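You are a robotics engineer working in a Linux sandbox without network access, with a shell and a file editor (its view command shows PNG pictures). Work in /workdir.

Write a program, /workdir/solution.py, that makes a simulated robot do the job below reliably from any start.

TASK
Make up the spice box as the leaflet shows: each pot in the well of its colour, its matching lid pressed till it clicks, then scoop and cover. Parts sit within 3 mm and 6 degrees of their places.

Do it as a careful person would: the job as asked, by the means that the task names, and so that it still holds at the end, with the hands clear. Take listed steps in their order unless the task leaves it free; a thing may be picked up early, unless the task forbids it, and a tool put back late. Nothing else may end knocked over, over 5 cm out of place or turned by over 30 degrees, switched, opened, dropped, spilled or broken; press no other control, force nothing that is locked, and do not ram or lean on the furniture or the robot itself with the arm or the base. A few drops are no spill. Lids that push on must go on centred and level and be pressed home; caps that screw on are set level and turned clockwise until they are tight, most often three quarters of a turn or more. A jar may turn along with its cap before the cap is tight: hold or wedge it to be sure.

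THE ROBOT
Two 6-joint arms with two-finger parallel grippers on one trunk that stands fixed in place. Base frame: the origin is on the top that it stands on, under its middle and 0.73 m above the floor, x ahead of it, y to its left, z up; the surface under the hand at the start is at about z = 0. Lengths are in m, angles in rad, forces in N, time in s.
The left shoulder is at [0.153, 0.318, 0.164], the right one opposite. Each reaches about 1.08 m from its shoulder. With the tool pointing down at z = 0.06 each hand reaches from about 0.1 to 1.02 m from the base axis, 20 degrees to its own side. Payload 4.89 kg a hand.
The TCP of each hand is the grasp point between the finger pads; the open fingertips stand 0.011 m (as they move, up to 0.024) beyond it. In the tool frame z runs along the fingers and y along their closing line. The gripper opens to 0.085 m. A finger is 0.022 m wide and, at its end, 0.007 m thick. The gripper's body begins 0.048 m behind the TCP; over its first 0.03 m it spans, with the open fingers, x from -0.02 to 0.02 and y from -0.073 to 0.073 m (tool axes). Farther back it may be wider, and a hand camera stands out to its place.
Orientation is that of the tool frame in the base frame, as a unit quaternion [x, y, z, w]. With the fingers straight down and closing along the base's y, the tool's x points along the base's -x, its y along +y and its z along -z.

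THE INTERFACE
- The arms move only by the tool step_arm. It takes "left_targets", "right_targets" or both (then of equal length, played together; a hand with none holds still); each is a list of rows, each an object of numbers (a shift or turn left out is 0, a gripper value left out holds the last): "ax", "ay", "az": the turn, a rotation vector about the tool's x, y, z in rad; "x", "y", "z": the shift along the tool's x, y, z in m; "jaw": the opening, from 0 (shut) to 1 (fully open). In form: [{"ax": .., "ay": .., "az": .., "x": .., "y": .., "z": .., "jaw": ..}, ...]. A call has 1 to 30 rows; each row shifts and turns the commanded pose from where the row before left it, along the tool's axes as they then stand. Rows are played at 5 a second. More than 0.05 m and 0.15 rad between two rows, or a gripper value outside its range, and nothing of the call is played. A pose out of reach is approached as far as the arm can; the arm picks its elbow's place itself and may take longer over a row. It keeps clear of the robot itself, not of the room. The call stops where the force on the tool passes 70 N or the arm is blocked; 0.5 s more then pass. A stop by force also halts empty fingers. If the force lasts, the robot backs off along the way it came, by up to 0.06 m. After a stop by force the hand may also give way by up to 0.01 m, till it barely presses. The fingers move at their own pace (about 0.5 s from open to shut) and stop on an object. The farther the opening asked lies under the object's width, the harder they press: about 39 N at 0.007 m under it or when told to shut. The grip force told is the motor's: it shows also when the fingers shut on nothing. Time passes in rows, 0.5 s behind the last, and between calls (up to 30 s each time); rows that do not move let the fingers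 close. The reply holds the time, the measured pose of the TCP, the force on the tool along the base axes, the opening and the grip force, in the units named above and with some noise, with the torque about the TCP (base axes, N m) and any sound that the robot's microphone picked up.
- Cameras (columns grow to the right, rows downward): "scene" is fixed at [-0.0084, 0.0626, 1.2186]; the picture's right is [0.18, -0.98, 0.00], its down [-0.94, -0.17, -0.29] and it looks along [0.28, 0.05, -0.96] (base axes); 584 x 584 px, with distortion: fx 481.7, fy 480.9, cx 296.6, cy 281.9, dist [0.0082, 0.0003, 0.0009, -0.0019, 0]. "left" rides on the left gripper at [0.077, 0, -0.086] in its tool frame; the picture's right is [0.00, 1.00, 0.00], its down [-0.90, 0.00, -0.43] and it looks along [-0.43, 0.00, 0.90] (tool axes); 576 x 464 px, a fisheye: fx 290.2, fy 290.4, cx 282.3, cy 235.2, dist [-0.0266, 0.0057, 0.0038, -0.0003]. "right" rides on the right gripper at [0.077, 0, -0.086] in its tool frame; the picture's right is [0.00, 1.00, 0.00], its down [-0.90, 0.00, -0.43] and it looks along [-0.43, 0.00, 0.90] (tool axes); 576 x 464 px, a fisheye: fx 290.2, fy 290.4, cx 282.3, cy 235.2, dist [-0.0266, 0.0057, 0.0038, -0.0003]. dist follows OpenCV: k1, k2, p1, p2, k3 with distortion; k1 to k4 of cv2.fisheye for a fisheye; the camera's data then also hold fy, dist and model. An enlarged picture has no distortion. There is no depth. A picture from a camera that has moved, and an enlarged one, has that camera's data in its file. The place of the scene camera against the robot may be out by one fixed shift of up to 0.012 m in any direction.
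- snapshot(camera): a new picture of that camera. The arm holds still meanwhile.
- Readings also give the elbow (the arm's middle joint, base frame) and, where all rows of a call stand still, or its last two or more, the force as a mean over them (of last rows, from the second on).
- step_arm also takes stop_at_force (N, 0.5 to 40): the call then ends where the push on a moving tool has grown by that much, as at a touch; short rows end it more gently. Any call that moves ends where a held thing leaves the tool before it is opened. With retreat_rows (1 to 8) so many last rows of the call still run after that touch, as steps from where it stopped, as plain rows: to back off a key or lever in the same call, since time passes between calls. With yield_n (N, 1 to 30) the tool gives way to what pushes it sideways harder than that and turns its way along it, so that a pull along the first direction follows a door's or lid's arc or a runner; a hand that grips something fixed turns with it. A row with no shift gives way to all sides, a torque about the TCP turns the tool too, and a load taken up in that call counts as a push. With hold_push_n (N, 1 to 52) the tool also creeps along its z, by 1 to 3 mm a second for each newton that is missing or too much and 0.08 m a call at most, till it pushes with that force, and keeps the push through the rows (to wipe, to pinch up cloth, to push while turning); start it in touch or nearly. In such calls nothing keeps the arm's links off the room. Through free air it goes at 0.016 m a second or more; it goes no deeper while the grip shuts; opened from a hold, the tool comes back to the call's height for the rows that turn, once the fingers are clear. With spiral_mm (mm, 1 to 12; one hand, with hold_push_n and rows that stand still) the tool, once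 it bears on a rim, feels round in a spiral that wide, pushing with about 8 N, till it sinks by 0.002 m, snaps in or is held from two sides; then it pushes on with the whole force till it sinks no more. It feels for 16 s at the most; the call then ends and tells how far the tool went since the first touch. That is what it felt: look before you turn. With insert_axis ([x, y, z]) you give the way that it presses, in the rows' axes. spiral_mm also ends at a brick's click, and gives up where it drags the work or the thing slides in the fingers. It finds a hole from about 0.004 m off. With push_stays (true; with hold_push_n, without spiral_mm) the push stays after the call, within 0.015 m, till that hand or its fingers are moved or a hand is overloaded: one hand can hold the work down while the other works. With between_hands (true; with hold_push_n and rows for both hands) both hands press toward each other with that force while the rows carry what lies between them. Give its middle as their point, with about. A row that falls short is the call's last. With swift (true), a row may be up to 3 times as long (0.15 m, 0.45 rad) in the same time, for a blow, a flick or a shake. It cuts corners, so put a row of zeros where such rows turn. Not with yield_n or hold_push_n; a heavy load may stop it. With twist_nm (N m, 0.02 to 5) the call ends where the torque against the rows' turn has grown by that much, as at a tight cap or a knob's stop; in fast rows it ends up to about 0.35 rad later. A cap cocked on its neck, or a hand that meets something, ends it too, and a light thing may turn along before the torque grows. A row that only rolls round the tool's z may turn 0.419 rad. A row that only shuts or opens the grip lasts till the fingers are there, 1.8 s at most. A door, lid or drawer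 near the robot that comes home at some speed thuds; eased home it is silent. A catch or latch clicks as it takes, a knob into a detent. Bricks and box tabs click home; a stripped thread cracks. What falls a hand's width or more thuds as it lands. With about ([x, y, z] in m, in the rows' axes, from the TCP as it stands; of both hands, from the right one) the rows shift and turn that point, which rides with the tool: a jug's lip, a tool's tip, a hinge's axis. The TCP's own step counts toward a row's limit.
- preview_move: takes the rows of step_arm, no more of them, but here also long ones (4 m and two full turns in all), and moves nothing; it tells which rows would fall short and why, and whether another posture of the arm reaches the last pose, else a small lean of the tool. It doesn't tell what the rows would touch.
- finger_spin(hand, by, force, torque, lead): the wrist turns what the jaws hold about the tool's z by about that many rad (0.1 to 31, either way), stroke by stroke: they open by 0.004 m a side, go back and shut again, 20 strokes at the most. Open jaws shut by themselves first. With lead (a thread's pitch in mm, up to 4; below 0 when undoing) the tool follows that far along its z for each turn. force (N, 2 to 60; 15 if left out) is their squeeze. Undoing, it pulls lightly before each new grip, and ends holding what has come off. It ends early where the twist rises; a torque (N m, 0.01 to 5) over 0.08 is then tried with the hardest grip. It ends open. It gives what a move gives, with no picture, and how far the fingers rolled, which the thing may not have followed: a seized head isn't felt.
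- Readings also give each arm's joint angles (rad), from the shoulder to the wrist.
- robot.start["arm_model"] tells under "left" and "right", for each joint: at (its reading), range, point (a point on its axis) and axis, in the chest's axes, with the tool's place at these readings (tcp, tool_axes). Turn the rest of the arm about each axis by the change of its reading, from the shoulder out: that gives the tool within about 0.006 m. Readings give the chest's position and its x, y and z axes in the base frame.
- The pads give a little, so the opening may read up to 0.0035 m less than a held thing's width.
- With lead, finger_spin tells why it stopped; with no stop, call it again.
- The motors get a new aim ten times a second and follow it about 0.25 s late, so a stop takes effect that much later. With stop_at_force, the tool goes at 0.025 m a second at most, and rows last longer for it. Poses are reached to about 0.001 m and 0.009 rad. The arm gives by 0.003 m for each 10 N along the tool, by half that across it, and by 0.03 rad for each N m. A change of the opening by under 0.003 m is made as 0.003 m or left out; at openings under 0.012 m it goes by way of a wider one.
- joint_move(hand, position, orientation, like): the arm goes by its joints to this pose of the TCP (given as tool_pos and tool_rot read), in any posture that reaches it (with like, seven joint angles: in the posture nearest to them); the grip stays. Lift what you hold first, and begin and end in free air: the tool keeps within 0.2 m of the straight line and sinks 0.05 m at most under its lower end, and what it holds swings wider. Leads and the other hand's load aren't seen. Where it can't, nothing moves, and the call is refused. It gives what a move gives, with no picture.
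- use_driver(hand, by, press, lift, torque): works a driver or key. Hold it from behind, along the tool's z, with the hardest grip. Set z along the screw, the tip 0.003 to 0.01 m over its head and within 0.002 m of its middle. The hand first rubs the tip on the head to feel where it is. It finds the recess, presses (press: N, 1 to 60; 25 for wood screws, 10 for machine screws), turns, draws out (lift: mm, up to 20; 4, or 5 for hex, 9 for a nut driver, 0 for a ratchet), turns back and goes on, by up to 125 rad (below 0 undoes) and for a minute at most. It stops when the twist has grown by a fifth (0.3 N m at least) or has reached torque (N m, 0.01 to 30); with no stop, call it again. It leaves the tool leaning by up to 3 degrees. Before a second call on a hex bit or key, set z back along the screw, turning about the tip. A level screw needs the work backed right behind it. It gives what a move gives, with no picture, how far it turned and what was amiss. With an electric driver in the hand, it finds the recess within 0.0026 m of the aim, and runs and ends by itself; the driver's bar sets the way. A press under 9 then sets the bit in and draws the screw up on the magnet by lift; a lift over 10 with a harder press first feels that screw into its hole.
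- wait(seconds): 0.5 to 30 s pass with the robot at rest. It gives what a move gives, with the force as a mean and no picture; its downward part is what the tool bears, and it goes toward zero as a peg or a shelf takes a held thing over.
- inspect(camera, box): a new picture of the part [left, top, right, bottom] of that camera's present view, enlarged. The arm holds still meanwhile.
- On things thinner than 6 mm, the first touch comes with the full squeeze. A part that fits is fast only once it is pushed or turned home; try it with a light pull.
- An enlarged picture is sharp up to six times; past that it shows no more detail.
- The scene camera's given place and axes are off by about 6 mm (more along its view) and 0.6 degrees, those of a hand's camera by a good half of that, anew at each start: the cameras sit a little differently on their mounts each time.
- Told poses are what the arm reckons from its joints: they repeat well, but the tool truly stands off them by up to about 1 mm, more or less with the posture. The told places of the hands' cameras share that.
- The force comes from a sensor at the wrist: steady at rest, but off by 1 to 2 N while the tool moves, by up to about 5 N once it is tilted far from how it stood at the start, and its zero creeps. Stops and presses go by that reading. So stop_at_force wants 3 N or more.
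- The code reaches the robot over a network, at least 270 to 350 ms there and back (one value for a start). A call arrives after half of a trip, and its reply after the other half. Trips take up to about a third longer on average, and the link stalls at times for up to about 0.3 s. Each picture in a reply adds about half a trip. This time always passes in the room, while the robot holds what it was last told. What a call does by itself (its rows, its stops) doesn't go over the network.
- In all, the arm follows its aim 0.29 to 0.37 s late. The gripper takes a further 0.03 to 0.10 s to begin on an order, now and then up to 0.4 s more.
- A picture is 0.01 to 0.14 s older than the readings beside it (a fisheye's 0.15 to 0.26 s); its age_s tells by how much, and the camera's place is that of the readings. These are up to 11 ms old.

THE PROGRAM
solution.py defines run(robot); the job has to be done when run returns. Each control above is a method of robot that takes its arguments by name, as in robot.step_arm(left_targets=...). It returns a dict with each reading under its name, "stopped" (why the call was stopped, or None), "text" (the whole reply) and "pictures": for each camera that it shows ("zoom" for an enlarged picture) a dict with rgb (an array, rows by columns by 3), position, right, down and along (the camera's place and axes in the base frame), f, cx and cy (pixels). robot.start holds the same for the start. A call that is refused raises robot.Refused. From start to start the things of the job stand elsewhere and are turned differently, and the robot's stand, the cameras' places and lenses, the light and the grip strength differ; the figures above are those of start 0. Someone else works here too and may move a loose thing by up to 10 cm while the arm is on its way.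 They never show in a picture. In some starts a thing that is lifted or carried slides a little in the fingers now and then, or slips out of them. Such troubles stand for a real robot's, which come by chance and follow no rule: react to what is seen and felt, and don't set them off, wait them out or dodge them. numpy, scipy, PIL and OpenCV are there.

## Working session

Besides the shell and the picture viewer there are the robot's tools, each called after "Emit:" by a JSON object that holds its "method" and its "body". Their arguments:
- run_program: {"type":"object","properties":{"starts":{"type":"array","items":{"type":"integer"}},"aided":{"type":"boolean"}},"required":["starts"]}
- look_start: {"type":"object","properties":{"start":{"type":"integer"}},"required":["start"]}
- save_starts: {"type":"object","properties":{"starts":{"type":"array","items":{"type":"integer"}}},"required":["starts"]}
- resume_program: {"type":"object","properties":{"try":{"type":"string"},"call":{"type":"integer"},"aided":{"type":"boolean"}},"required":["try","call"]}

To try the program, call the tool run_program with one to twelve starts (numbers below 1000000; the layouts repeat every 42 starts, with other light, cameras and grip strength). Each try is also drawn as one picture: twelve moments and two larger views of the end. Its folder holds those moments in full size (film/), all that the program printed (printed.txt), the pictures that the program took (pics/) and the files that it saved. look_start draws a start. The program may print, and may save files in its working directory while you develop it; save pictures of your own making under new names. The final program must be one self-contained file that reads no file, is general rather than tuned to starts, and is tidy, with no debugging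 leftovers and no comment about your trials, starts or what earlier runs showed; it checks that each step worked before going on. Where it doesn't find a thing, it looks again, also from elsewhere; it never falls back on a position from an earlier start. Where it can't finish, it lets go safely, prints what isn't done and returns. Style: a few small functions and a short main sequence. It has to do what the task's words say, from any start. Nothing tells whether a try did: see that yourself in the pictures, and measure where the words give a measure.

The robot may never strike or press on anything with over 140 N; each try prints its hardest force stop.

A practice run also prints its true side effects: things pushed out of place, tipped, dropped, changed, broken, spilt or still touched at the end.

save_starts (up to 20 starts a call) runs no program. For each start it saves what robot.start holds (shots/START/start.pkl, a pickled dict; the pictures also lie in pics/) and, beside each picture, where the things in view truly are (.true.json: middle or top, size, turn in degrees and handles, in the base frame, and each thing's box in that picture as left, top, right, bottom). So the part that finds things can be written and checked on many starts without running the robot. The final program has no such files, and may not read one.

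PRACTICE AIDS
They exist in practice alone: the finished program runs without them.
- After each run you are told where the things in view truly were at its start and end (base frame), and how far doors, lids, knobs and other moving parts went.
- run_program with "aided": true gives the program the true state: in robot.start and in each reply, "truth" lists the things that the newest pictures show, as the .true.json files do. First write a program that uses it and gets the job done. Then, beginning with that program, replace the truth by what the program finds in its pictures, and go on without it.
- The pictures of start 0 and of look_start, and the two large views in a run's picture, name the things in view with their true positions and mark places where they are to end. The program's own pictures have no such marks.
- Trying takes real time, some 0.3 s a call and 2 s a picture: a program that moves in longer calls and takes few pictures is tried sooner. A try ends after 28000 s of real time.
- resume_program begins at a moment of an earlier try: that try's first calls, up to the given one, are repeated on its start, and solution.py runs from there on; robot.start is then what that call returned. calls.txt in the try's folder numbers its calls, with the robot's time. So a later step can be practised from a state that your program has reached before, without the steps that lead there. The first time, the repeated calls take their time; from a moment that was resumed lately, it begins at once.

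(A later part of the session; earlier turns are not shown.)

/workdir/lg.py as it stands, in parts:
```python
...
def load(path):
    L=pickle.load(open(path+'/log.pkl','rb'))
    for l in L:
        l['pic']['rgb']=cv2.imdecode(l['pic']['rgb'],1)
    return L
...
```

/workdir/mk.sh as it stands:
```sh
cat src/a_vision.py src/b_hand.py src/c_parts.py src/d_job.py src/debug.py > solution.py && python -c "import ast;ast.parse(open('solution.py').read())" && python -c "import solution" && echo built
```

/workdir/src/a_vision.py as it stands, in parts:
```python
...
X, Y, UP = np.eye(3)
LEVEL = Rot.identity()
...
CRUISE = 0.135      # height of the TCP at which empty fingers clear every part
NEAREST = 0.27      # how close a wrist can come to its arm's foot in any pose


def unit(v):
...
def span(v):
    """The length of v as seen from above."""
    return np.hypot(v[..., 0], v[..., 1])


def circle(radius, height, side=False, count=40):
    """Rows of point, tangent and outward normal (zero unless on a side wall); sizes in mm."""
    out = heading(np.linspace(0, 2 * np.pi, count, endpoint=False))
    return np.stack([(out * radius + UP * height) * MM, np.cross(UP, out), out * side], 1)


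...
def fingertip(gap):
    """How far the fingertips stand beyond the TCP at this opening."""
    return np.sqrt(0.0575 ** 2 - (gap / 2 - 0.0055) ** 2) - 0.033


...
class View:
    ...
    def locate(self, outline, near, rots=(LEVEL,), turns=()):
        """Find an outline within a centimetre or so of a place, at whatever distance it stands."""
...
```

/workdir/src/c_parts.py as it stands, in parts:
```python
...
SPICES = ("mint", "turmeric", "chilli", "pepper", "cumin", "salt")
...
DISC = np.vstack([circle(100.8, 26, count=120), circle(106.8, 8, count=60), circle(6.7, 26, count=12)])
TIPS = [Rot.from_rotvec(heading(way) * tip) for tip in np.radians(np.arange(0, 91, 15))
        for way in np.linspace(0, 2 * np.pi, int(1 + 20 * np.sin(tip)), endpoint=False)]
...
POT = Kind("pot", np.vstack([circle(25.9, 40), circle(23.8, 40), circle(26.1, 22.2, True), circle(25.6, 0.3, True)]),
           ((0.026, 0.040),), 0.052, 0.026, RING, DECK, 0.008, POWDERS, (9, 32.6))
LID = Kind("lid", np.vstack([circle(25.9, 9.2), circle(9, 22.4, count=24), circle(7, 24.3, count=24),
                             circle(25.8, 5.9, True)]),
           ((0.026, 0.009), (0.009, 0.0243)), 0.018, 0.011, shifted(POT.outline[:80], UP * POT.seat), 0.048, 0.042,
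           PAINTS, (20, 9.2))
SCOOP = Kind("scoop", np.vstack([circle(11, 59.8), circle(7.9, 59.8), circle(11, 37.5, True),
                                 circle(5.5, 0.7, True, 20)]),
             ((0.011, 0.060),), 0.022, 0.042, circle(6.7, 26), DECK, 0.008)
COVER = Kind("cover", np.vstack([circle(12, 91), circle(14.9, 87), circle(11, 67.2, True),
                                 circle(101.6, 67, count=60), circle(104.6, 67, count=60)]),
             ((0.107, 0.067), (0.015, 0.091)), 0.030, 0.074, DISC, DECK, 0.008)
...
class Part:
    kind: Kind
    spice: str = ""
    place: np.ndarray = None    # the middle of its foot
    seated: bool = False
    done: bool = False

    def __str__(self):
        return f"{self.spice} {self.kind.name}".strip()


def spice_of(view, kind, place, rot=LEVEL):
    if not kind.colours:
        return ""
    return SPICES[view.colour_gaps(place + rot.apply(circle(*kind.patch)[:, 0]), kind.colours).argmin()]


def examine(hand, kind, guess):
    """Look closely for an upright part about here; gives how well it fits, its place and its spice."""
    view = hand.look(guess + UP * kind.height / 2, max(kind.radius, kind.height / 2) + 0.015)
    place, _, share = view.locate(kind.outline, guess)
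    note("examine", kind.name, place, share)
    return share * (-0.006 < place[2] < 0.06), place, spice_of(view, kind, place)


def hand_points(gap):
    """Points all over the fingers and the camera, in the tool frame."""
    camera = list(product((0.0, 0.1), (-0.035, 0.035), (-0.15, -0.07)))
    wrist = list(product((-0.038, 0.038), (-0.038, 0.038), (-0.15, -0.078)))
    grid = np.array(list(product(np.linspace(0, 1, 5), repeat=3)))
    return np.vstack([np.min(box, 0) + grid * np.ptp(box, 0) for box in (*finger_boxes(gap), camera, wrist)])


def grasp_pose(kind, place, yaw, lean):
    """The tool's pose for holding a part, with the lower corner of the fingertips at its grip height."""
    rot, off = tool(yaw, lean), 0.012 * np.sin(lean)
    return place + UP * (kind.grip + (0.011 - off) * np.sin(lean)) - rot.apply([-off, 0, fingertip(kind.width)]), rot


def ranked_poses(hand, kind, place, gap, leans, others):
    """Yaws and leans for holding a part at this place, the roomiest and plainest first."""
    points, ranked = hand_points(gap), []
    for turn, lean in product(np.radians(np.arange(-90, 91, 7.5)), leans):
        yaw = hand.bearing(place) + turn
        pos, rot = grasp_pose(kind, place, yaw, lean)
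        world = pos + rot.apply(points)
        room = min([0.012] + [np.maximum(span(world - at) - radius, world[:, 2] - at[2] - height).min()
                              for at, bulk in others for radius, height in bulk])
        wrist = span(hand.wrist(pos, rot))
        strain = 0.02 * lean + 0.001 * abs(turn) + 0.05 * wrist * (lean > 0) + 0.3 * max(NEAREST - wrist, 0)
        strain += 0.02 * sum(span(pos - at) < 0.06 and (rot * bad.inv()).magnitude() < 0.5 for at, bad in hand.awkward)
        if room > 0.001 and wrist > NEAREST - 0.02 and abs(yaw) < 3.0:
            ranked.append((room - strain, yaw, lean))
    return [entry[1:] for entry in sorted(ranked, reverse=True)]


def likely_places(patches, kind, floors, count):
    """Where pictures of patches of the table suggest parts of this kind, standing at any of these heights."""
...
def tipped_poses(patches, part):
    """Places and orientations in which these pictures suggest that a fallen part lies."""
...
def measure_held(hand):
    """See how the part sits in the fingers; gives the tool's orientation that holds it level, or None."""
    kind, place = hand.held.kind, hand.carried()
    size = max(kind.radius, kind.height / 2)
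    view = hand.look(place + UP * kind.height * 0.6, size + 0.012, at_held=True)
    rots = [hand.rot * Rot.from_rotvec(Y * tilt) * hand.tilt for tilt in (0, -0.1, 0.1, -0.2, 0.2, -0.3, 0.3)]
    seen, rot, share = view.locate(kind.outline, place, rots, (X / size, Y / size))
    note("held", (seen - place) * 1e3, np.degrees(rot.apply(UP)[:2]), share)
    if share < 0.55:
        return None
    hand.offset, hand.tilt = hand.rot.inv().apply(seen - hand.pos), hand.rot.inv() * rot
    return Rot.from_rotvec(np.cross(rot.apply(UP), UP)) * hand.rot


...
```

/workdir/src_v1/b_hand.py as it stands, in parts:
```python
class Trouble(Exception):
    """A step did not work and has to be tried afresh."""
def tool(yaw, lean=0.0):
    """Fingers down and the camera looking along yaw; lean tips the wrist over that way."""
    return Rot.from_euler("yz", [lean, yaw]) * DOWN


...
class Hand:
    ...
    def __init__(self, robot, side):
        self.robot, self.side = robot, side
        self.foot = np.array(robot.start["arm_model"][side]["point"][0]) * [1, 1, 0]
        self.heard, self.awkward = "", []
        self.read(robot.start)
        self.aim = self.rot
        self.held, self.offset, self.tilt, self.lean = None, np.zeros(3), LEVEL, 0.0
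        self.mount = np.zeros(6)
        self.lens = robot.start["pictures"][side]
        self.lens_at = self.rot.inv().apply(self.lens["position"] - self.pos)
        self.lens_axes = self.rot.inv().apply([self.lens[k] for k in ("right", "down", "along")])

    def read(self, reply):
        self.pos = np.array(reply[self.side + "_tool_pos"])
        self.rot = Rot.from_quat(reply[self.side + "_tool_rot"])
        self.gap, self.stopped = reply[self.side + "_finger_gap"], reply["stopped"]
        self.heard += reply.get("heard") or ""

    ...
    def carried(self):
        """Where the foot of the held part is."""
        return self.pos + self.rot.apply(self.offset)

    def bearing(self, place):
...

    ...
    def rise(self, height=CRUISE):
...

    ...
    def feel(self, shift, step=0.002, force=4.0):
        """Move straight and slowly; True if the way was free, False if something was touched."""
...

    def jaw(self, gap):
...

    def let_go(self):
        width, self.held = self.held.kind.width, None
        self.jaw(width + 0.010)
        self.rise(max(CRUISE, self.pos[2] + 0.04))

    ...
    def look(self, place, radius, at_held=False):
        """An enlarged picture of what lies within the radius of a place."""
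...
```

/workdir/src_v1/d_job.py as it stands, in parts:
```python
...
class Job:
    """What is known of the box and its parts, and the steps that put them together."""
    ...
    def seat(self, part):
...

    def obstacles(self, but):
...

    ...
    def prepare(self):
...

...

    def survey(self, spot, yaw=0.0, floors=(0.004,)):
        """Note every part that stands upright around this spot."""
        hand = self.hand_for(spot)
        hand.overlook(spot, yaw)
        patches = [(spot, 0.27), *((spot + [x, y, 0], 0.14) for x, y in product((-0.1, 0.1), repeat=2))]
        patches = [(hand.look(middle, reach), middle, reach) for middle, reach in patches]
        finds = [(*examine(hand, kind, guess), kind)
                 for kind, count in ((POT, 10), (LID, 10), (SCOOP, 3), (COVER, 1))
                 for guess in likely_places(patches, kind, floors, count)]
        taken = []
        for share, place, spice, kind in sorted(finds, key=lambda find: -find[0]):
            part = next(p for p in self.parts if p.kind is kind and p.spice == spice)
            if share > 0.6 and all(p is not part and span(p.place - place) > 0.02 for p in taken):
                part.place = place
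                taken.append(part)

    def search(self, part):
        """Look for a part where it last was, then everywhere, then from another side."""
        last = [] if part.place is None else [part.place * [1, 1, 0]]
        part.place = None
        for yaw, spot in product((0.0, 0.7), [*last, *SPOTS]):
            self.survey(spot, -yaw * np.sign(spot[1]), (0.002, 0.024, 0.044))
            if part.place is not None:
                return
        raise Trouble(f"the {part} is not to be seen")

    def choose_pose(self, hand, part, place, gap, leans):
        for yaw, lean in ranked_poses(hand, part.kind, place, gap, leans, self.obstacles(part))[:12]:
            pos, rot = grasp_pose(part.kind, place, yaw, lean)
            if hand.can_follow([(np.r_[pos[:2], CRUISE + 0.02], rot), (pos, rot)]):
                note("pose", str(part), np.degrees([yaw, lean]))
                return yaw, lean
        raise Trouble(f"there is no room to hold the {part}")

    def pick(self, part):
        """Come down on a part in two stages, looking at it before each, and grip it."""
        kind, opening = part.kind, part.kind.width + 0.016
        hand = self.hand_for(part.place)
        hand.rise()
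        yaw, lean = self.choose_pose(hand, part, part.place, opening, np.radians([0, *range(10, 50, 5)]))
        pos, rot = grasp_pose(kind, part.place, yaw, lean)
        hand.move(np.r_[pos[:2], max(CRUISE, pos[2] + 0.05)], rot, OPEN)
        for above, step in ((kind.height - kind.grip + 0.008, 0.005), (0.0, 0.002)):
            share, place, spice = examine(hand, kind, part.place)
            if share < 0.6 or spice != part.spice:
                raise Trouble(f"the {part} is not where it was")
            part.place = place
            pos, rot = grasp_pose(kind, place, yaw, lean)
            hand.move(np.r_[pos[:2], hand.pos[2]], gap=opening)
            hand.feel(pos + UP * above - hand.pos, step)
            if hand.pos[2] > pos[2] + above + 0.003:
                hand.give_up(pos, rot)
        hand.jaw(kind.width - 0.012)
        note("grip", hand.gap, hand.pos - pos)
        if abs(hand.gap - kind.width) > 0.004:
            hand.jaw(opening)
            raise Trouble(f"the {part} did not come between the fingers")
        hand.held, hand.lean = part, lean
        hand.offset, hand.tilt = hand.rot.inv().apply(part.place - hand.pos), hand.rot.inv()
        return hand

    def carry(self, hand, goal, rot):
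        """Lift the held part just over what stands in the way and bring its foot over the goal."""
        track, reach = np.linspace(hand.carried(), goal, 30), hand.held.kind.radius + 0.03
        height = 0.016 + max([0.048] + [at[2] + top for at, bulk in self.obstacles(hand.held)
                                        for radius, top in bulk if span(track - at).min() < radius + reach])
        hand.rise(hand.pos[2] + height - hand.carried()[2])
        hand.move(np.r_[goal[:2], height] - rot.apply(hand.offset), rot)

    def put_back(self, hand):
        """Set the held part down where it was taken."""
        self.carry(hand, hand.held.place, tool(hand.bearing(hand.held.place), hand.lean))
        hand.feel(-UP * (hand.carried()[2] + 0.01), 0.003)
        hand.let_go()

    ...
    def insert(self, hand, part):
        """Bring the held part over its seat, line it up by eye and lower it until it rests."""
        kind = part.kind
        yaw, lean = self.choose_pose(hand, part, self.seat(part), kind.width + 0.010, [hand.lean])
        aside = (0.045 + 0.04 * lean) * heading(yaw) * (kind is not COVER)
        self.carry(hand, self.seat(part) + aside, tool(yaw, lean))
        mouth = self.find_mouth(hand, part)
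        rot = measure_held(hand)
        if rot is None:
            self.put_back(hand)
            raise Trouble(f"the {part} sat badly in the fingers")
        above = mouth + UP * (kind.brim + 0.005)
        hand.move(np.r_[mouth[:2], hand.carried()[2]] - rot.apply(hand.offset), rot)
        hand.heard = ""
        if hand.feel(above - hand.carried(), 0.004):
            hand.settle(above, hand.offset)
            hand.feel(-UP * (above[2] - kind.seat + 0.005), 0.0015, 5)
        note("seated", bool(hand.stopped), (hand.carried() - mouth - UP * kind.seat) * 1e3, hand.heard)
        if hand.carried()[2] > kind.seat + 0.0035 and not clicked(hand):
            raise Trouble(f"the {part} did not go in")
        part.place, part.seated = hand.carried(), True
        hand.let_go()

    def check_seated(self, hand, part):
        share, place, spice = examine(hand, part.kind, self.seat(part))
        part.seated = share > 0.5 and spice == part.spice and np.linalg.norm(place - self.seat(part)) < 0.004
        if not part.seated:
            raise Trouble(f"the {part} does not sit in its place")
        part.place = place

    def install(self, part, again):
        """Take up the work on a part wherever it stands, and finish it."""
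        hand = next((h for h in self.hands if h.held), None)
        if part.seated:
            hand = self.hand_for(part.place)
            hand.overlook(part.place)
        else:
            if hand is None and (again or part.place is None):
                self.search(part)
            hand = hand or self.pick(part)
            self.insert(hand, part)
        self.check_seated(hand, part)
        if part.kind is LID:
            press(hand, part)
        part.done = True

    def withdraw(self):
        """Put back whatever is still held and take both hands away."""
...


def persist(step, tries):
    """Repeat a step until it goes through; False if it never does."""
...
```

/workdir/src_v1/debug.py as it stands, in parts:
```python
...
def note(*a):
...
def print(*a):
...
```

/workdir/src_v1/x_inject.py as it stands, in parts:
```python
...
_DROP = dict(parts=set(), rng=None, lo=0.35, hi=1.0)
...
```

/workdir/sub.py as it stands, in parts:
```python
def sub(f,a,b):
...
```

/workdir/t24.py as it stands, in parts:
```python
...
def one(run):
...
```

```bash
cd /workdir && cp -r src src_v2 && python - <<'E'
from sub import sub
C='src/c_parts.py'; D='src/d_job.py'; B='src/b_hand.py'; A='src/a_vision.py'
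sub(A,'''NEAREST = 0.27      # how close a wrist can come to its arm's foot in any pose
''','''NEAREST = 0.27      # how close a wrist can come to its arm's foot in any pose
FARTHEST = 0.48     # how far ahead a leaning wrist may swing without nearing the leaflet
''')
sub(A,'''def circle(radius''','''def slant(rot):
    """The angle between a frame's z and the vertical."""
    return np.arccos(min(abs(rot.apply(UP)[2]), 1))


def circle(radius''')
sub(C,"np.radians(np.arange(0, 91, 15))","np.radians(np.arange(15, 61, 15))")
sub(C,'''    place: np.ndarray = None    # the middle of its foot
''','''    place: np.ndarray = None    # the middle of its foot
    lie: Rot = LEVEL            # how it is tipped
    home: np.ndarray = None     # where it was first seen
''')
sub(C,'''def examine(hand, kind, guess):
    """Look closely for an upright part about here; gives how well it fits, its place and its spice."""
    view = hand.look(guess + UP * kind.height / 2, max(kind.radius, kind.height / 2) + 0.015)
    place, _, share = view.locate(kind.outline, guess)
    note("examine", kind.name, place, share)
    return share * (-0.006 < place[2] < 0.06), place, spice_of(view, kind, place)
''','''def examine(hand, kind, guess, lie=LEVEL):
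    """Look closely for a part about here; gives how sure that is, its place, its lie and its spice."""
    tipped = slant(lie) > 0.01
    view = hand.look(guess + lie.apply(UP * kind.height / 2), max(kind.radius, kind.height / 2) + 0.015)
    place, lie, share = view.locate(kind.outline, guess, (lie,), kind.turns if tipped else ())
    note("examine", kind.name, place, share, *([np.degrees(slant(lie))] * int(tipped)))
    return (share - 0.1 * tipped) * (-0.006 < place[2] < 0.06), place, lie, spice_of(view, kind, place, lie)
''')
sub(C,'''def grasp_pose(kind, place, yaw, lean):
    """The tool's pose for holding a part, with the lower corner of the fingertips at its grip height."""
    rot, off = tool(yaw, lean), 0.012 * np.sin(lean)
    return place + UP * (kind.grip + (0.011 - off) * np.sin(lean)) - rot.apply([-off, 0, fingertip(kind.width)]), rot


def ranked_poses(hand, kind, place, gap, leans, others):
    """Yaws and leans for holding a part at this place, the roomiest and plainest first."""
    points, ranked = hand_points(gap), []
    for turn, lean in product(np.radians(np.arange(-90, 91, 7.5)), leans):
        yaw = hand.bearing(place) + turn
        pos, rot = grasp_pose(kind, place, yaw, lean)
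        world = pos + rot.apply(points)
        room = min([0.012] + [np.maximum(span(world - at) - radius, world[:, 2] - at[2] - height).min()
                              for at, bulk in others for radius, height in bulk])
        wrist = span(hand.wrist(pos, rot))
        strain = 0.02 * lean + 0.001 * abs(turn) + 0.05 * wrist * (lean > 0) + 0.3 * max(NEAREST - wrist, 0)
        strain += 0.02 * sum(span(pos - at) < 0.06 and (rot * bad.inv()).magnitude() < 0.5 for at, bad in hand.awkward)
        if room > 0.001 and wrist > NEAREST - 0.02 and abs(yaw) < 3.0:
            ranked.append((room - strain, yaw, lean))
    return [entry[1:] for entry in sorted(ranked, reverse=True)]
''','''def grasp_pose(kind, place, lie, yaw, lean):
    """The tool's pose for holding a part, with the lower corner of the fingertips at its grip height."""
    rot, off = tool(yaw, lean), 0.012 * np.sin(lean)
    pos = UP * (kind.grip + (0.011 - off) * np.sin(lean)) - rot.apply([-off, 0, fingertip(kind.width)])
    return place + lie.apply(pos), lie * rot


def suits_arm(hand, pos, rot):
    """Whether the fingers close level and the wrist stays clear of the foot and of the leaflet."""
    wrist = hand.wrist(pos, rot)
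    return (abs(rot.apply(Y)[2]) < 0.12 and slant(rot) < 0.9 and span(wrist) > NEAREST - 0.02
            and (hand.foot + wrist)[0] < max(FARTHEST, pos[0] + 0.03))


def ranked_poses(hand, kind, place, lie, gap, leans, others):
    """Yaws and leans for holding a part at this place, the roomiest and plainest first."""
    points, ranked, widest = hand_points(gap), [], 180 if slant(lie) > 0.01 else 90
    for turn, lean in product(np.radians(np.arange(-widest, widest + 1, 7.5)), leans):
        yaw = hand.bearing(place) + turn
        pos, rot = grasp_pose(kind, place, lie, yaw, lean)
        world, wrist = pos + rot.apply(points), span(hand.wrist(pos, rot))
        room = min([0.012] + [np.maximum(span(world - at) - radius, world[:, 2] - at[2] - height).min()
                              for at, bulk in others for radius, height in bulk])
        strain = 0.02 * lean + 0.001 * abs(turn) + 0.05 * wrist * (lean > 0) + 0.3 * max(NEAREST - wrist, 0)
        strain += 0.02 * sum(span(pos - at) < 0.06 and (rot * bad.inv()).magnitude() < 0.5 for at, bad in hand.awkward)
        if room > 0.001 and abs(yaw) < 3.0 and suits_arm(hand, pos, rot):
            ranked.append((room - strain, yaw, lean))
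    return [entry[1:] for entry in sorted(ranked, reverse=True)]
''')
sub(C,'''    size = max(kind.radius, kind.height / 2)
    view = hand.look(place + UP * kind.height * 0.6, size + 0.012, at_held=True)''','''    size = max(kind.radius, kind.height / 2)
    view = hand.look(place + UP * kind.height * 0.6, size + 0.012, at_held=True)''')
sub(B,'''        self.held, self.offset, self.tilt, self.lean = None, np.zeros(3), LEVEL, 0.0''','''        self.held, self.offset, self.tilt, self.grasp = None, np.zeros(3), LEVEL, (0.0, 0.0)''')

sub(D,'''    def survey(self, spot, yaw=0.0, floors=(0.004,)):
        """Note every part that stands upright around this spot."""''','''    def survey(self, spot, yaw=0.0, lost=None):
        """Note every part that stands around this spot; a lost one may also be tipped or on top of others."""''')
sub(D,'''        finds = [(*examine(hand, kind, guess), kind)
                 for kind, count in ((POT, 10), (LID, 10), (SCOOP, 3), (COVER, 1))
                 for guess in likely_places(patches, kind, floors, count)]
        taken = []
        for share, place, spice, kind in sorted(finds, key=lambda find: -find[0]):
            part = next(p for p in self.parts if p.kind is kind and p.spice == spice)
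            if share > 0.6 and all(p is not part and span(p.place - place) > 0.02 for p in taken):
                part.place = place
                taken.append(part)
''','''        floors = (0.002, 0.024, 0.044) if lost else (0.004,)
        guesses = [(kind, place, LEVEL) for kind, count in ((POT, 10), (LID, 10), (SCOOP, 3), (COVER, 1))
                   for place in likely_places(patches, kind, floors, count)]
        if lost:
            guesses += [(lost.kind, *pose) for pose in tipped_poses(patches[1:], lost)]
        finds, taken = [(*examine(hand, *guess), guess[0]) for guess in guesses], {}
        for share, place, lie, spice, kind in sorted(finds, key=lambda find: -find[0]):
            part = next(p for p in self.parts if p.kind is kind and p.spice == spice)
            top = place + lie.apply(UP * kind.height)
            if share > 0.6 and part not in taken and all(np.linalg.norm(top - at) > 0.025 for at in taken.values()):
                part.place, part.lie, taken[part] = place, lie, top
                part.home = place if part.home is None else part.home
''')
sub(D,"self.survey(spot, -yaw * np.sign(spot[1]), (0.002, 0.024, 0.044))","self.survey(spot, -yaw * np.sign(spot[1]), part)")
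sub(D,'''    def choose_pose(self, hand, part, place, gap, leans):
        for yaw, lean in ranked_poses(hand, part.kind, place, gap, leans, self.obstacles(part))[:12]:
            pos, rot = grasp_pose(part.kind, place, yaw, lean)
''','''    def make_room(self, part):
        """Return any loose part that has been shifted up against this one."""
        for other in self.parts:
            if other is not part and other.place is not None and not other.seated:
                close = part.kind.radius + other.kind.radius + 0.028
                if span(other.place - part.place) < min(close, span(other.home - part.place) - 0.005):
                    self.put_back(self.pick(other))

    def choose_pose(self, hand, part, place, lie, gap, leans):
        for yaw, lean in ranked_poses(hand, part.kind, place, lie, gap, leans, self.obstacles(part))[:12]:
            pos, rot = grasp_pose(part.kind, place, lie, yaw, lean)
''')
sub(D,'''        yaw, lean = self.choose_pose(hand, part, part.place, opening, np.radians([0, *range(10, 50, 5)]))
        pos, rot = grasp_pose(kind, part.place, yaw, lean)
''','''        hand.grasp = self.choose_pose(hand, part, part.place, part.lie, opening, np.radians([0, *range(10, 50, 5)]))
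        pos, rot = grasp_pose(kind, part.place, part.lie, *hand.grasp)
''')
sub(D,'''            share, place, spice = examine(hand, kind, part.place)
            if share < 0.6 or spice != part.spice:
                raise Trouble(f"the {part} is not where it was")
            part.place = place
            pos, rot = grasp_pose(kind, place, yaw, lean)
''','''            share, place, lie, spice = examine(hand, kind, part.place, part.lie)
            if share < 0.6 or spice != part.spice:
                raise Trouble(f"the {part} is not where it was")
            part.place, part.lie = place, lie
            pos, rot = grasp_pose(kind, place, lie, *hand.grasp)
''')
sub(D,'''        hand.held, hand.lean = part, lean
        hand.offset, hand.tilt = hand.rot.inv().apply(part.place - hand.pos), hand.rot.inv()
''','''        hand.held = part
        hand.offset, hand.tilt = hand.rot.inv().apply(part.place - hand.pos), hand.rot.inv() * part.lie
''')
sub(D,'''        hand.rise(hand.pos[2] + height - hand.carried()[2])
''','''        lowest = hand.carried()[2] - hand.held.kind.radius * np.sin(slant(hand.rot * hand.tilt))
        hand.rise(hand.pos[2] + height - lowest)
''')
sub(D,'''        """Set the held part down where it was taken."""
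        self.carry(hand, hand.held.place, tool(hand.bearing(hand.held.place), hand.lean))
        hand.feel(-UP * (hand.carried()[2] + 0.01), 0.003)
''','''        """Set the held part down where it was first seen."""
        self.carry(hand, hand.held.home, tool(*hand.grasp))
        hand.feel(-UP * (hand.carried()[2] + 0.01), 0.003)
''')
sub(B,'''        width, self.held = self.held.kind.width, None
        self.jaw(width + 0.010)
''','''        part, self.held = self.held, None
        part.place, part.lie = self.carried(), LEVEL
        self.jaw(part.kind.width + 0.010)
''')
sub(D,"self.seat(part), kind.width + 0.010, [hand.lean])","self.seat(part), LEVEL, kind.width + 0.010, hand.grasp[1:])")
sub(D,"        part.place, part.seated = hand.carried(), True\n","        part.seated = True\n")
sub(D,"        share, place, spice = examine(hand, part.kind, self.seat(part))","        share, place, _, spice = examine(hand, part.kind, self.seat(part))")
sub(D,'''        hand = next((h for h in self.hands if h.held), None)
        if part.seated:''','''        hand = next((h for h in self.hands if h.held), None)
        if hand and hand.held is not part:
            hand = self.put_back(hand)
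        if part.seated:''')
sub(D,'''                self.search(part)
''','''                self.search(part)
                self.make_room(part)
''')
E
sh mk.sh; cat t24.py | head -40
```

```text
built
exec(open('env.py').read())
from multiprocessing import Pool
import re
def one(run):
    L=load(run); out=[]; N=open(run+'/notes.txt').read().split('\n')
    for line in N:
        m=re.search(r'p(\d+) .*PRINT (\w+) pot \[.*\], (\d+)\)',line)
        if not m or (int(m[3])==0 and run[-1] not in '26'): continue
        e=int(m[1]); part=Part(POT,m[2])
        G=[l for l in L[max(e-5,0):e+1] if l['name']=='run']
        if len(G)<6: continue
        for g in (G[:3],G[3:]):
            t=tr(g[2]).get(str(part)); v=mk(g[1]); t0=time.process_time()
            P=tipped_poses([(v,g[1]['place'],0.14)],part); dt=time.process_time()-t0
            c=mk(g[2]); R=[]
            for p,r in P:
                if np.linalg.norm(p+r.apply(UP*.02)-t['centre'])>0.03: R.append((0,p,r)); continue
                p,r,s=c.locate(POT.outline,p,(r,),POT.turns); R.append((s,p,r))
            if not R: print(run,part,t['tilt'],'none'); continue
            s,p,r=max(R,key=lambda x:x[0])
            print(run[5:],part,t['tilt'],'-> %.0f'%np.degrees(np.arccos(r.apply(UP)[2])),((p+r.apply(UP*.02)-t['centre'])*1e3).round(),spice_of(c,POT,p,r),['%.2f'%x[0] for x in R],'%.0fs'%dt,flush=True)
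            if t['tilt']: out.append(draw(c,[(POT.outline,p,r)]))
    return out
if __name__=='__main__':
    ims=sum(Pool(2).map(one,sorted(glob.glob('runs/022_*'))),[]); mont(ims,6,scale=0.42)
```

```bash
cd /workdir && cat > src/x_pots.py <<'E'

def run(robot):
    _DROP['rng']=np.random.default_rng(int(robot.start['pictures']['left']['rgb'].sum()))
    _DROP['parts']|={s+' pot' for s in SPICES[:4]}; _DROP['lo']=0.8
    job = Job(robot)
    if persist(lambda again: job.prepare(), 3):
        for part in job.parts[:4]:
            note("==", str(part))
            if not persist(lambda again: job.install(part, again), 3):
                break
    job.withdraw()
E
cat src/a_vision.py src/b_hand.py src/c_parts.py src/d_job.py src/x_inject.py src/x_pots.py src/debug.py > solution.py && python -c "import solution"
```

```text
(no output)
```

Emit:
{"method": "run_program", "body": {"starts": [42,43,44,45,46,47], "aided": true}}

```text
start 42: the program ran to its end; ended at 648 s after 364 calls; force stops 0; side effects: none; picture: runs/023_start42/film.png
truly, at the start (base frame, m): spice box base middle [0.35, -0.052, 0.013], turned -87.0 degrees; chilli pot middle [0.391, 0.235, 0.024], turned -86.0 degrees; turmeric pot middle [0.301, 0.317, 0.024], turned -86.0 degrees; mint pot middle [0.397, 0.149, 0.024], turned -86.0 degrees; salt pot middle [0.312, 0.143, 0.024], turned -86.0 degrees; cumin pot middle [0.306, 0.23, 0.024], turned -86.0 degrees; pepper pot middle [0.385, 0.322, 0.024], turned -86.0 degrees; spice scoop middle [0.466, 0.24, 0.034], turned -86.0 degrees; spice box cover middle [0.366, -0.334, 0.05], turned -92.0 degrees; chilli lid middle [0.22, 0.224, 0.016], turned -86.0 degrees; turmeric lid middle [0.201, -0.415, 0.016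], turned -92.0 degrees; mint lid middle [0.207, -0.241, 0.016], turned -92.0 degrees; salt lid middle [0.215, 0.311, 0.016], turned -86.0 degrees; cumin lid middle [0.226, 0.137, 0.016], turned -86.0 degrees; pepper lid middle [0.204, -0.328, 0.016], turned -92.0 degrees; spice box leaflet middle [0.634, -0.05, 0.133], turned -90.0 degrees
truly, at the end (base frame, m): spice box base middle [0.35, -0.052, 0.013], turned -87.0 degrees; chilli pot middle [0.357, -0.117, 0.039], turned -165.0 degrees; turmeric pot middle [0.411, -0.083, 0.028], turned -99.0 degrees; mint pot middle [0.406, -0.016, 0.028], turned 157.0 degrees; salt pot middle [0.312, 0.143, 0.024], turned -86.0 degrees; cumin pot middle [0.306, 0.23, 0.024], turned -86.0 degrees; pepper pot middle [0.385, 0.322, 0.024], turned -86.0 degrees; spice scoop middle [0.466, 0.24, 0.034], turned -86.0 degrees; spice box cover middle [0.366, -0.334, 0.05], turned -92.0 degrees; chilli lid middle [0.22, 0.224, 0.016], turned -86.0 degrees; turmeric lid middle [0.201, -0.415, 0.016], turned -92.0 degrees; mint lid middle [0.207, -0.241, 0.016], turned -92.0 degrees; salt lid middle [0.215, 0.311, 0.016], turned -86.0 degrees; cumin lid middle [0.226, 0.137, 0.016], turned -86.0 degrees; pepper lid middle [0.204, -0.328, 0.016], turned -92.0 degrees; spice cover tray middle [0.325, -0.332, 0.006], turned -92.0 degrees
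[88] the mint pot has left the fingers
[137] stopped stopped in row 4 (right hand): the held thing left the tool; the commanded pose is now the measured one
[137] the mint pot has left the fingers
[214] the turmeric pot has left the fingers
[291] the chilli pot has left the fingers
[328] there is no room to hold the chilli pot
[363] there is no room to hold the chilli pot
calls 364 pictures 247 time 647.6

start 43: the program ran to its end; ended at 647 s after 367 calls; force stops 0; side effects: none; picture: runs/023_start43/film.png
truly, at the start (base frame, m): spice box base middle [0.364, -0.046, 0.013], turned -89.0 degrees; chilli pot middle [0.39, 0.223, 0.024], turned -89.0 degrees; turmeric pot middle [0.304, 0.309, 0.024], turned -89.0 degrees; mint pot middle [0.39, 0.136, 0.024], turned -89.0 degrees; salt pot middle [0.305, 0.135, 0.024], turned -89.0 degrees; cumin pot middle [0.305, 0.222, 0.024], turned -89.0 degrees; pepper pot middle [0.389, 0.31, 0.024], turned -89.0 degrees; spice scoop middle [0.465, 0.224, 0.034], turned -89.0 degrees; spice box cover middle [0.382, -0.338, 0.05], turned -88.0 degrees; chilli lid middle [0.219, 0.221, 0.016], turned -89.0 degrees; turmeric lid middle [0.223, -0.431, 0.016], turned -88.0 degrees; mint lid middle [0.217, -0.257, 0.016], turned -88.0 degrees; salt lid middle [0.218, 0.308, 0.016], turned -89.0 degrees; cumin lid middle [0.219, 0.134, 0.016], turned -89.0 degrees; pepper lid middle [0.22, -0.344, 0.016], turned -88.0 degrees; spice box leaflet middle [0.632, -0.041, 0.133], turned -89.0 degrees
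truly, at the end (base frame, m): spice box base middle [0.364, -0.046, 0.013], turned -89.0 degrees; chilli pot middle [0.365, -0.113, 0.028], turned -153.0 degrees; turmeric pot middle [0.423, -0.079, 0.028], turned -104.0 degrees; mint pot middle [0.422, -0.012, 0.028], turned -98.0 degrees; salt pot middle [0.306, 0.135, 0.024], turned -89.0 degrees; cumin pot middle [0.305, 0.222, 0.024], turned -89.0 degrees; pepper pot middle [0.306, -0.081, 0.028], turned -137.0 degrees; spice scoop middle [0.465, 0.224, 0.034], turned -89.0 degrees; spice box cover middle [0.382, -0.338, 0.05], turned -88.0 degrees; chilli lid middle [0.219, 0.221, 0.016], turned -89.0 degrees; turmeric lid middle [0.223, -0.431, 0.016], turned -88.0 degrees; mint lid middle [0.217, -0.257, 0.016], turned -88.0 degrees; salt lid middle [0.218, 0.308, 0.016], turned -89.0 degrees; cumin lid middle [0.22, 0.134, 0.016], turned -89.0 degrees; pepper lid middle [0.22, -0.344, 0.016], turned -88.0 degrees; spice cover tray middle [0.341, -0.34, 0.006], turned -88.0 degrees
[85] the mint pot has left the fingers
[160] the turmeric pot has left the fingers
[237] the chilli pot has left the fingers
[309] stopped stopped in row 5 (left hand): the held thing left the tool; the commanded pose is now the measured one
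[309] the pepper pot has left the fingers
calls 367 pictures 222 time 646.4

start 44: the program ran to its end; ended at 706 s after 377 calls; force stops 0; side effects: none; picture: runs/023_start44/film.png
truly, at the start (base frame, m): spice box base middle [0.363, -0.073, 0.013], turned -91.0 degrees; chilli pot middle [0.395, 0.25, 0.024], turned -95.0 degrees; turmeric pot middle [0.319, 0.345, 0.024], turned -95.0 degrees; mint pot middle [0.387, 0.164, 0.024], turned -95.0 degrees; salt pot middle [0.302, 0.172, 0.024], turned -95.0 degrees; cumin pot middle [0.31, 0.258, 0.024], turned -95.0 degrees; pepper pot middle [0.403, 0.337, 0.024], turned -95.0 degrees; spice scoop middle [0.47, 0.243, 0.034], turned -95.0 degrees; spice box cover middle [0.38, -0.348, 0.05], turned -92.0 degrees; chilli lid middle [0.225, 0.267, 0.016], turned -95.0 degrees; turmeric lid middle [0.216, -0.43, 0.016], turned -92.0 degrees; mint lid middle [0.221, -0.256, 0.016], turned -92.0 degrees; salt lid middle [0.233, 0.353, 0.016], turned -95.0 degrees; cumin lid middle [0.216, 0.18, 0.016], turned -95.0 degrees; pepper lid middle [0.218, -0.343, 0.016], turned -92.0 degrees; spice box leaflet middle [0.625, -0.06, 0.133], turned -90.0 degrees
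truly, at the end (base frame, m): spice box base middle [0.363, -0.073, 0.013], turned -91.0 degrees; chilli pot middle [0.362, -0.141, 0.028], turned -78.0 degrees; turmeric pot middle [0.42, -0.108, 0.028], turned 59.0 degrees; mint pot middle [0.421, -0.041, 0.028], turned -106.0 degrees; salt pot middle [0.302, 0.172, 0.024], turned -95.0 degrees; cumin pot middle [0.31, 0.258, 0.024], turned -95.0 degrees; pepper pot middle [0.304, -0.105, 0.028], turned -178.0 degrees; spice scoop middle [0.47, 0.243, 0.034], turned -95.0 degrees; spice box cover middle [0.38, -0.348, 0.05], turned -92.0 degrees; chilli lid middle [0.225, 0.267, 0.016], turned -95.0 degrees; turmeric lid middle [0.216, -0.43, 0.016], turned -92.0 degrees; mint lid middle [0.221, -0.256, 0.016], turned -92.0 degrees; salt lid middle [0.233, 0.353, 0.016], turned -95.0 degrees; cumin lid middle [0.216, 0.18, 0.016], turned -95.0 degrees; pepper lid middle [0.218, -0.343, 0.016], turned -92.0 degrees; spice cover tray middle [0.339, -0.347, 0.006], turned -92.0 degrees
[89] the mint pot has left the fingers
[163] the turmeric pot has left the fingers
[240] the chilli pot has left the fingers
[317] the pepper pot has left the fingers
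calls 377 pictures 226 time 706.0

start 45: the program ran to its end; ended at 406 s after 218 calls; force stops 0; side effects: none; picture: runs/023_start45/film.png
truly, at the start (base frame, m): spice box base middle [0.366, -0.11, 0.013], turned -85.0 degrees; chilli pot middle [0.398, 0.166, 0.024], turned -93.0 degrees; turmeric pot middle [0.318, 0.258, 0.024], turned -93.0 degrees; mint pot middle [0.393, 0.079, 0.024], turned -93.0 degrees; salt pot middle [0.308, 0.084, 0.024], turned -93.0 degrees; cumin pot middle [0.313, 0.171, 0.024], turned -93.0 degrees; pepper pot middle [0.403, 0.253, 0.024], turned -93.0 degrees; spice scoop middle [0.473, 0.162, 0.034], turned -93.0 degrees; spice box cover middle [0.362, -0.425, 0.05], turned -101.0 degrees; chilli lid middle [0.227, 0.176, 0.016], turned -93.0 degrees; turmeric lid middle [0.187, -0.481, 0.016], turned -101.0 degrees; mint lid middle [0.219, -0.31, 0.016], turned -101.0 degrees; salt lid middle [0.232, 0.263, 0.016], turned -93.0 degrees; cumin lid middle [0.222, 0.09, 0.016], turned -93.0 degrees; pepper lid middle [0.203, -0.395, 0.016], turned -101.0 degrees; spice box leaflet middle [0.625, -0.11, 0.133], turned -90.0 degrees
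truly, at the end (base frame, m): spice box base middle [0.366, -0.11, 0.013], turned -85.0 degrees; chilli pot middle [0.398, 0.166, 0.024], turned -93.0 degrees; turmeric pot middle [0.414, -0.078, 0.068], turned -105.0 degrees; mint pot middle [0.42, -0.073, 0.028], turned -101.0 degrees; salt pot middle [0.308, 0.084, 0.024], turned -93.0 degrees; cumin pot middle [0.313, 0.171, 0.024], turned -93.0 degrees; pepper pot middle [0.403, 0.253, 0.024], turned -93.0 degrees; spice scoop middle [0.473, 0.162, 0.034], turned -93.0 degrees; spice box cover middle [0.362, -0.425, 0.05], turned -101.0 degrees; chilli lid middle [0.227, 0.176, 0.016], turned -93.0 degrees; turmeric lid middle [0.187, -0.481, 0.016], turned -101.0 degrees; mint lid middle [0.219, -0.31, 0.016], turned -101.0 degrees; salt lid middle [0.232, 0.263, 0.016], turned -93.0 degrees; cumin lid middle [0.222, 0.09, 0.016], turned -93.0 degrees; pepper lid middle [0.203, -0.395, 0.016], turned -101.0 degrees; spice cover tray middle [0.322, -0.417, 0.006], turned -101.0 degrees
[93] the mint pot has left the fingers
[167] the turmeric pot has left the fingers
[215] the turmeric pot has left the fingers
[216] stopped stopped in row 1 (right hand): the held thing left the tool; the commanded pose is now the measured one
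[216] the right hand did not get through
calls 218 pictures 141 time 405.3

start 46: the program ran to its end; ended at 701 s after 385 calls; force stops 0; side effects: none; picture: runs/023_start46/film.png
truly, at the start (base frame, m): spice box base middle [0.343, -0.08, 0.013], turned -90.0 degrees; chilli pot middle [0.401, 0.232, 0.024], turned -93.0 degrees; turmeric pot middle [0.321, 0.324, 0.024], turned -93.0 degrees; mint pot middle [0.397, 0.146, 0.024], turned -93.0 degrees; salt pot middle [0.312, 0.15, 0.024], turned -93.0 degrees; cumin pot middle [0.316, 0.237, 0.024], turned -93.0 degrees; pepper pot middle [0.406, 0.319, 0.024], turned -93.0 degrees; spice scoop middle [0.476, 0.228, 0.034], turned -93.0 degrees; spice box cover middle [0.374, -0.37, 0.05], turned -93.0 degrees; chilli lid middle [0.23, 0.242, 0.016], turned -93.0 degrees; turmeric lid middle [0.209, -0.449, 0.016], turned -93.0 degrees; mint lid middle [0.217, -0.275, 0.016], turned -93.0 degrees; salt lid middle [0.235, 0.329, 0.016], turned -93.0 degrees; cumin lid middle [0.226, 0.155, 0.016], turned -93.0 degrees; pepper lid middle [0.213, -0.362, 0.016], turned -93.0 degrees; spice box leaflet middle [0.625, -0.06, 0.133], turned -90.0 degrees
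truly, at the end (base frame, m): spice box base middle [0.343, -0.08, 0.013], turned -90.0 degrees; chilli pot middle [0.343, -0.146, 0.028], turned -76.0 degrees; turmeric pot middle [0.402, -0.114, 0.028], turned -113.0 degrees; mint pot middle [0.401, -0.046, 0.028], turned -104.0 degrees; salt pot middle [0.312, 0.15, 0.024], turned -93.0 degrees; cumin pot middle [0.316, 0.237, 0.024], turned -93.0 degrees; pepper pot middle [0.285, -0.113, 0.028], turned 34.0 degrees; spice scoop middle [0.476, 0.228, 0.034], turned -93.0 degrees; spice box cover middle [0.374, -0.37, 0.05], turned -93.0 degrees; chilli lid middle [0.23, 0.242, 0.016], turned -93.0 degrees; turmeric lid middle [0.209, -0.449, 0.016], turned -93.0 degrees; mint lid middle [0.217, -0.275, 0.016], turned -93.0 degrees; salt lid middle [0.235, 0.329, 0.016], turned -93.0 degrees; cumin lid middle [0.226, 0.155, 0.016], turned -93.0 degrees; pepper lid middle [0.213, -0.362, 0.016], turned -93.0 degrees; spice cover tray middle [0.334, -0.368, 0.006], turned -93.0 degrees
[91] the mint pot has left the fingers
[164] the turmeric pot has left the fingers
[241] the chilli pot has left the fingers
[318] the pepper pot has left the fingers
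calls 385 pictures 228 time 700.9

start 47: the program ran to its end; ended at 429 s after 243 calls; force stops 0; side effects: none; picture: runs/023_start47/film.png
truly, at the start (base frame, m): spice box base middle [0.34, -0.06, 0.013], turned -90.0 degrees; chilli pot middle [0.394, 0.211, 0.024], turned -89.0 degrees; turmeric pot middle [0.308, 0.296, 0.024], turned -89.0 degrees; mint pot middle [0.396, 0.124, 0.024], turned -89.0 degrees; salt pot middle [0.311, 0.122, 0.024], turned -89.0 degrees; cumin pot middle [0.309, 0.209, 0.024], turned -89.0 degrees; pepper pot middle [0.393, 0.298, 0.024], turned -89.0 degrees; spice scoop middle [0.469, 0.212, 0.034], turned -89.0 degrees; spice box cover middle [0.372, -0.334, 0.05], turned -93.0 degrees; chilli lid middle [0.223, 0.207, 0.016], turned -89.0 degrees; turmeric lid middle [0.206, -0.414, 0.016], turned -93.0 degrees; mint lid middle [0.214, -0.24, 0.016], turned -93.0 degrees; salt lid middle [0.222, 0.294, 0.016], turned -89.0 degrees; cumin lid middle [0.225, 0.12, 0.016], turned -89.0 degrees; pepper lid middle [0.21, -0.327, 0.016], turned -93.0 degrees; spice box leaflet middle [0.63, -0.079, 0.133], turned -89.0 degrees
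truly, at the end (base frame, m): spice box base middle [0.34, -0.06, 0.013], turned -90.0 degrees; chilli pot middle [0.394, 0.211, 0.024], turned -89.0 degrees; turmeric pot middle [0.362, -0.093, 0.046], turned 175.0 degrees; mint pot middle [0.397, -0.027, 0.028], turned -98.0 degrees; salt pot middle [0.311, 0.122, 0.024], turned -89.0 degrees; cumin pot middle [0.309, 0.209, 0.024], turned -89.0 degrees; pepper pot middle [0.393, 0.298, 0.024], turned -89.0 degrees; spice scoop middle [0.469, 0.212, 0.034], turned -89.0 degrees; spice box cover middle [0.372, -0.334, 0.05], turned -93.0 degrees; chilli lid middle [0.223, 0.207, 0.016], turned -89.0 degrees; turmeric lid middle [0.206, -0.414, 0.016], turned -93.0 degrees; mint lid middle [0.214, -0.24, 0.016], turned -93.0 degrees; salt lid middle [0.222, 0.294, 0.016], turned -89.0 degrees; cumin lid middle [0.225, 0.12, 0.016], turned -89.0 degrees; pepper lid middle [0.21, -0.327, 0.016], turned -93.0 degrees; spice cover tray middle [0.331, -0.333, 0.006], turned -93.0 degrees
[86] the mint pot has left the fingers
[157] the turmeric pot is not where it was
[205] the turmeric pot has left the fingers
[242] there is no room to hold the pepper pot
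calls 243 pictures 168 time 428.4
```

```bash
cd /workdir && cat > dr.py <<'E'
import pickle,glob,sys,numpy as np
# what became of each dropped part
for run in sorted(glob.glob(sys.argv[1])):
    L=pickle.load(open(run+'/log.pkl','rb')); N=open(run+'/notes.txt').read().split('\n'); print('#',run)
    for i,line in enumerate(N):
        if 'left the fingers' in line:
            name=line.split('PRINT the ')[1].split(' has')[0]; c=int(line.split()[0])
            t=next((t for l in L if l['call']>c for t in l['truth'] or [] if t['name'].endswith(name)),None)
            print(c,name,t and (t['centre'],t['tilt']),end=' | ')
            for x in N[i+1:]:
                w=x.split(None,3)[-1] if x else ''
                if w.startswith('==') or 'left the fingers' in w: break
                if w.startswith(('pose','grip','PRINT','held','seated')): print(w[:70],end='; ')
            print()
E
python dr.py 'runs/023*'
```

```text
# runs/023_start42
88 mint pot ([0.429, -0.025, 0.046], 0) | pose mint pot [46.9 0.0]; grip 0.052 [0.0002 -0.0000 -0.0003]; pose mint pot [49.5 0.0]; PRINT stopped stopped in row 4 (right hand): the held thing left the t; 
137 mint pot ([0.404, -0.014, 0.039], 49) | pose mint pot [153.1 0.0]; grip 0.052 [-0.0001 0.0002 0.0008]; pose mint pot [49.5 0.0]; held [1.0 0.8 -0.3] [-0.5 -0.7] 0.929; seated True [-0.1 -0.3 -0.6] ; 
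214 turmeric pot ([0.411, -0.022, 0.068], 0) | pose turmeric pot [48.6 0.0]; grip 0.052 [0.0006 0.0000 -0.0004]; pose turmeric pot [58.9 0.0]; held [0.1 -0.1 -0.0] [0.1 -0.2] 0.925; seated True [0.7 -0.1 -0.2] ; 
291 chilli pot ([0.357, -0.117, 0.039], 45) | PRINT there is no room to hold the chilli pot; PRINT there is no room to hold the chilli pot; 
# runs/023_start43
85 mint pot ([0.439, -0.014, 0.046], 0) | pose mint pot [47.0 0.0]; grip 0.052 [-0.0008 -0.0002 0.0002]; pose mint pot [48.4 0.0]; held [-0.2 0.4 -0.3] [0.2 0.2] 0.954; seated True [0.4 0.3 -0.1] ; 
160 turmeric pot ([0.421, -0.012, 0.067], 10) | pose turmeric pot [48.5 0.0]; grip 0.052 [0.0003 0.0004 0.0009]; pose turmeric pot [50.8 0.0]; held [0.3 0.2 -0.5] [-0.1 0.1] 0.909; seated True [0.6 -0.0 -0.6] ; 
237 chilli pot ([0.355, -0.084, 0.046], 0) | pose chilli pot [41.3 0.0]; grip 0.052 [0.0001 0.0001 -0.0006]; pose chilli pot [45.2 0.0]; held [0.0 0.6 -0.0] [-0.2 -0.1] 0.929; seated True [-0.1 -0.0 -0.5] ; 
309 pepper pot ([0.387, 0.306, 0.024], 0) | pose pepper pot [-19.2 0.0]; grip 0.052 [0.0002 -0.0001 0.0000]; pose pepper pot [-63.8 0.0]; held [0.6 -0.7 -0.6] [-0.0 -0.2] 0.842; seated True [-0.1 0.2 -0.3] ; 
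# runs/023_start44
89 mint pot ([0.444, -0.051, 0.046], 0) | pose mint pot [43.9 0.0]; grip 0.052 [-0.0009 -0.0007 0.0005]; pose mint pot [46.3 0.0]; held [-0.7 0.4 -0.7] [-0.1 -0.2] 0.906; seated True [-0.4 -0.1 -0.4] ; 
163 turmeric pot ([0.42, -0.11, 0.039], 49) | pose turmeric pot [-77.6 0.0]; grip 0.051 [0.0000 0.0003 0.0003]; pose turmeric pot [48.5 0.0]; held [1.3 0.8 1.2] [0.1 -0.5] 0.873; seated True [0.8 -0.5 1.3] ; 
240 chilli pot ([0.405, -0.054, 0.068], 0) | pose chilli pot [46.8 0.0]; grip 0.051 [-0.0001 0.0000 0.0005]; pose chilli pot [42.9 0.0]; held [-0.1 0.4 -0.4] [0.1 -0.2] 0.951; seated True [0.6 -0.3 -0.1] ; 
317 pepper pot ([0.343, -0.029, 0.046], 0) | pose pepper pot [54.2 0.0]; grip 0.052 [0.0001 0.0010 0.0003]; pose pepper pot [7.2 0.0]; held [-0.1 0.8 -0.2] [-0.2 -0.1] 0.943; seated True [0.1 0.3 0.2] ; 
# runs/023_start45
93 mint pot ([0.431, -0.051, 0.046], 0) | pose mint pot [44.9 0.0]; grip 0.052 [0.0004 -0.0005 -0.0005]; pose mint pot [43.9 0.0]; held [0.6 0.7 -0.2] [-0.3 -0.5] 0.947; seated True [-0.4 -0.9 -0.4] ; 
167 turmeric pot ([0.418, -0.081, 0.068], 0) | pose turmeric pot [43.5 0.0]; grip 0.052 [-0.0003 0.0003 -0.0001]; pose turmeric pot [52.7 0.0]; 
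215 turmeric pot None | PRINT stopped stopped in row 1 (right hand): the held thing left the t; PRINT the right hand did not get through; 
# runs/023_start46
91 mint pot ([0.423, -0.07, 0.046], 0) | pose mint pot [44.0 0.0]; grip 0.052 [0.0003 -0.0002 0.0011]; pose mint pot [47.5 0.0]; held [0.2 0.3 -0.1] [-0.3 -0.5] 0.942; seated True [0.1 0.5 -0.4] ; 
164 turmeric pot ([0.42, -0.122, 0.046], 0) | pose turmeric pot [47.2 0.0]; grip 0.052 [-0.0002 0.0007 -0.0003]; pose turmeric pot [49.6 0.0]; held [-1.1 0.7 0.0] [-0.0 0.0] 0.897; seated True [0.6 -0.1 -0.4] ; 
241 chilli pot ([0.394, -0.067, 0.068], 0) | pose chilli pot [46.6 0.0]; grip 0.052 [-0.0001 -0.0002 -0.0000]; pose chilli pot [44.1 0.0]; held [-0.4 -0.1 -0.2] [-0.1 0.1] 0.924; seated True [-0.2 0.7 -0.4] ; 
318 pepper pot ([0.286, -0.114, 0.042], 75) | pose pepper pot [-24.2 25.0]; grip 0.052 [0.0004 -0.0002 -0.0004]; pose pepper pot [143.8 25.0]; held [0.4 1.0 -0.3] [1.1 -0.6] 0.940; seated True [-0.7 0.3 -0.2] ; 
# runs/023_start47
86 mint pot ([0.421, -0.032, 0.046], 0) | pose mint pot [47.1 0.0]; grip 0.052 [0.0000 0.0002 -0.0003]; pose mint pot [49.4 0.0]; held [-0.2 0.5 -0.2] [-0.3 -0.5] 0.943; seated True [-0.5 -0.1 -0.5] ; 
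205 turmeric pot ([0.362, -0.093, 0.046], 0) | PRINT there is no room to hold the pepper pot; 
```

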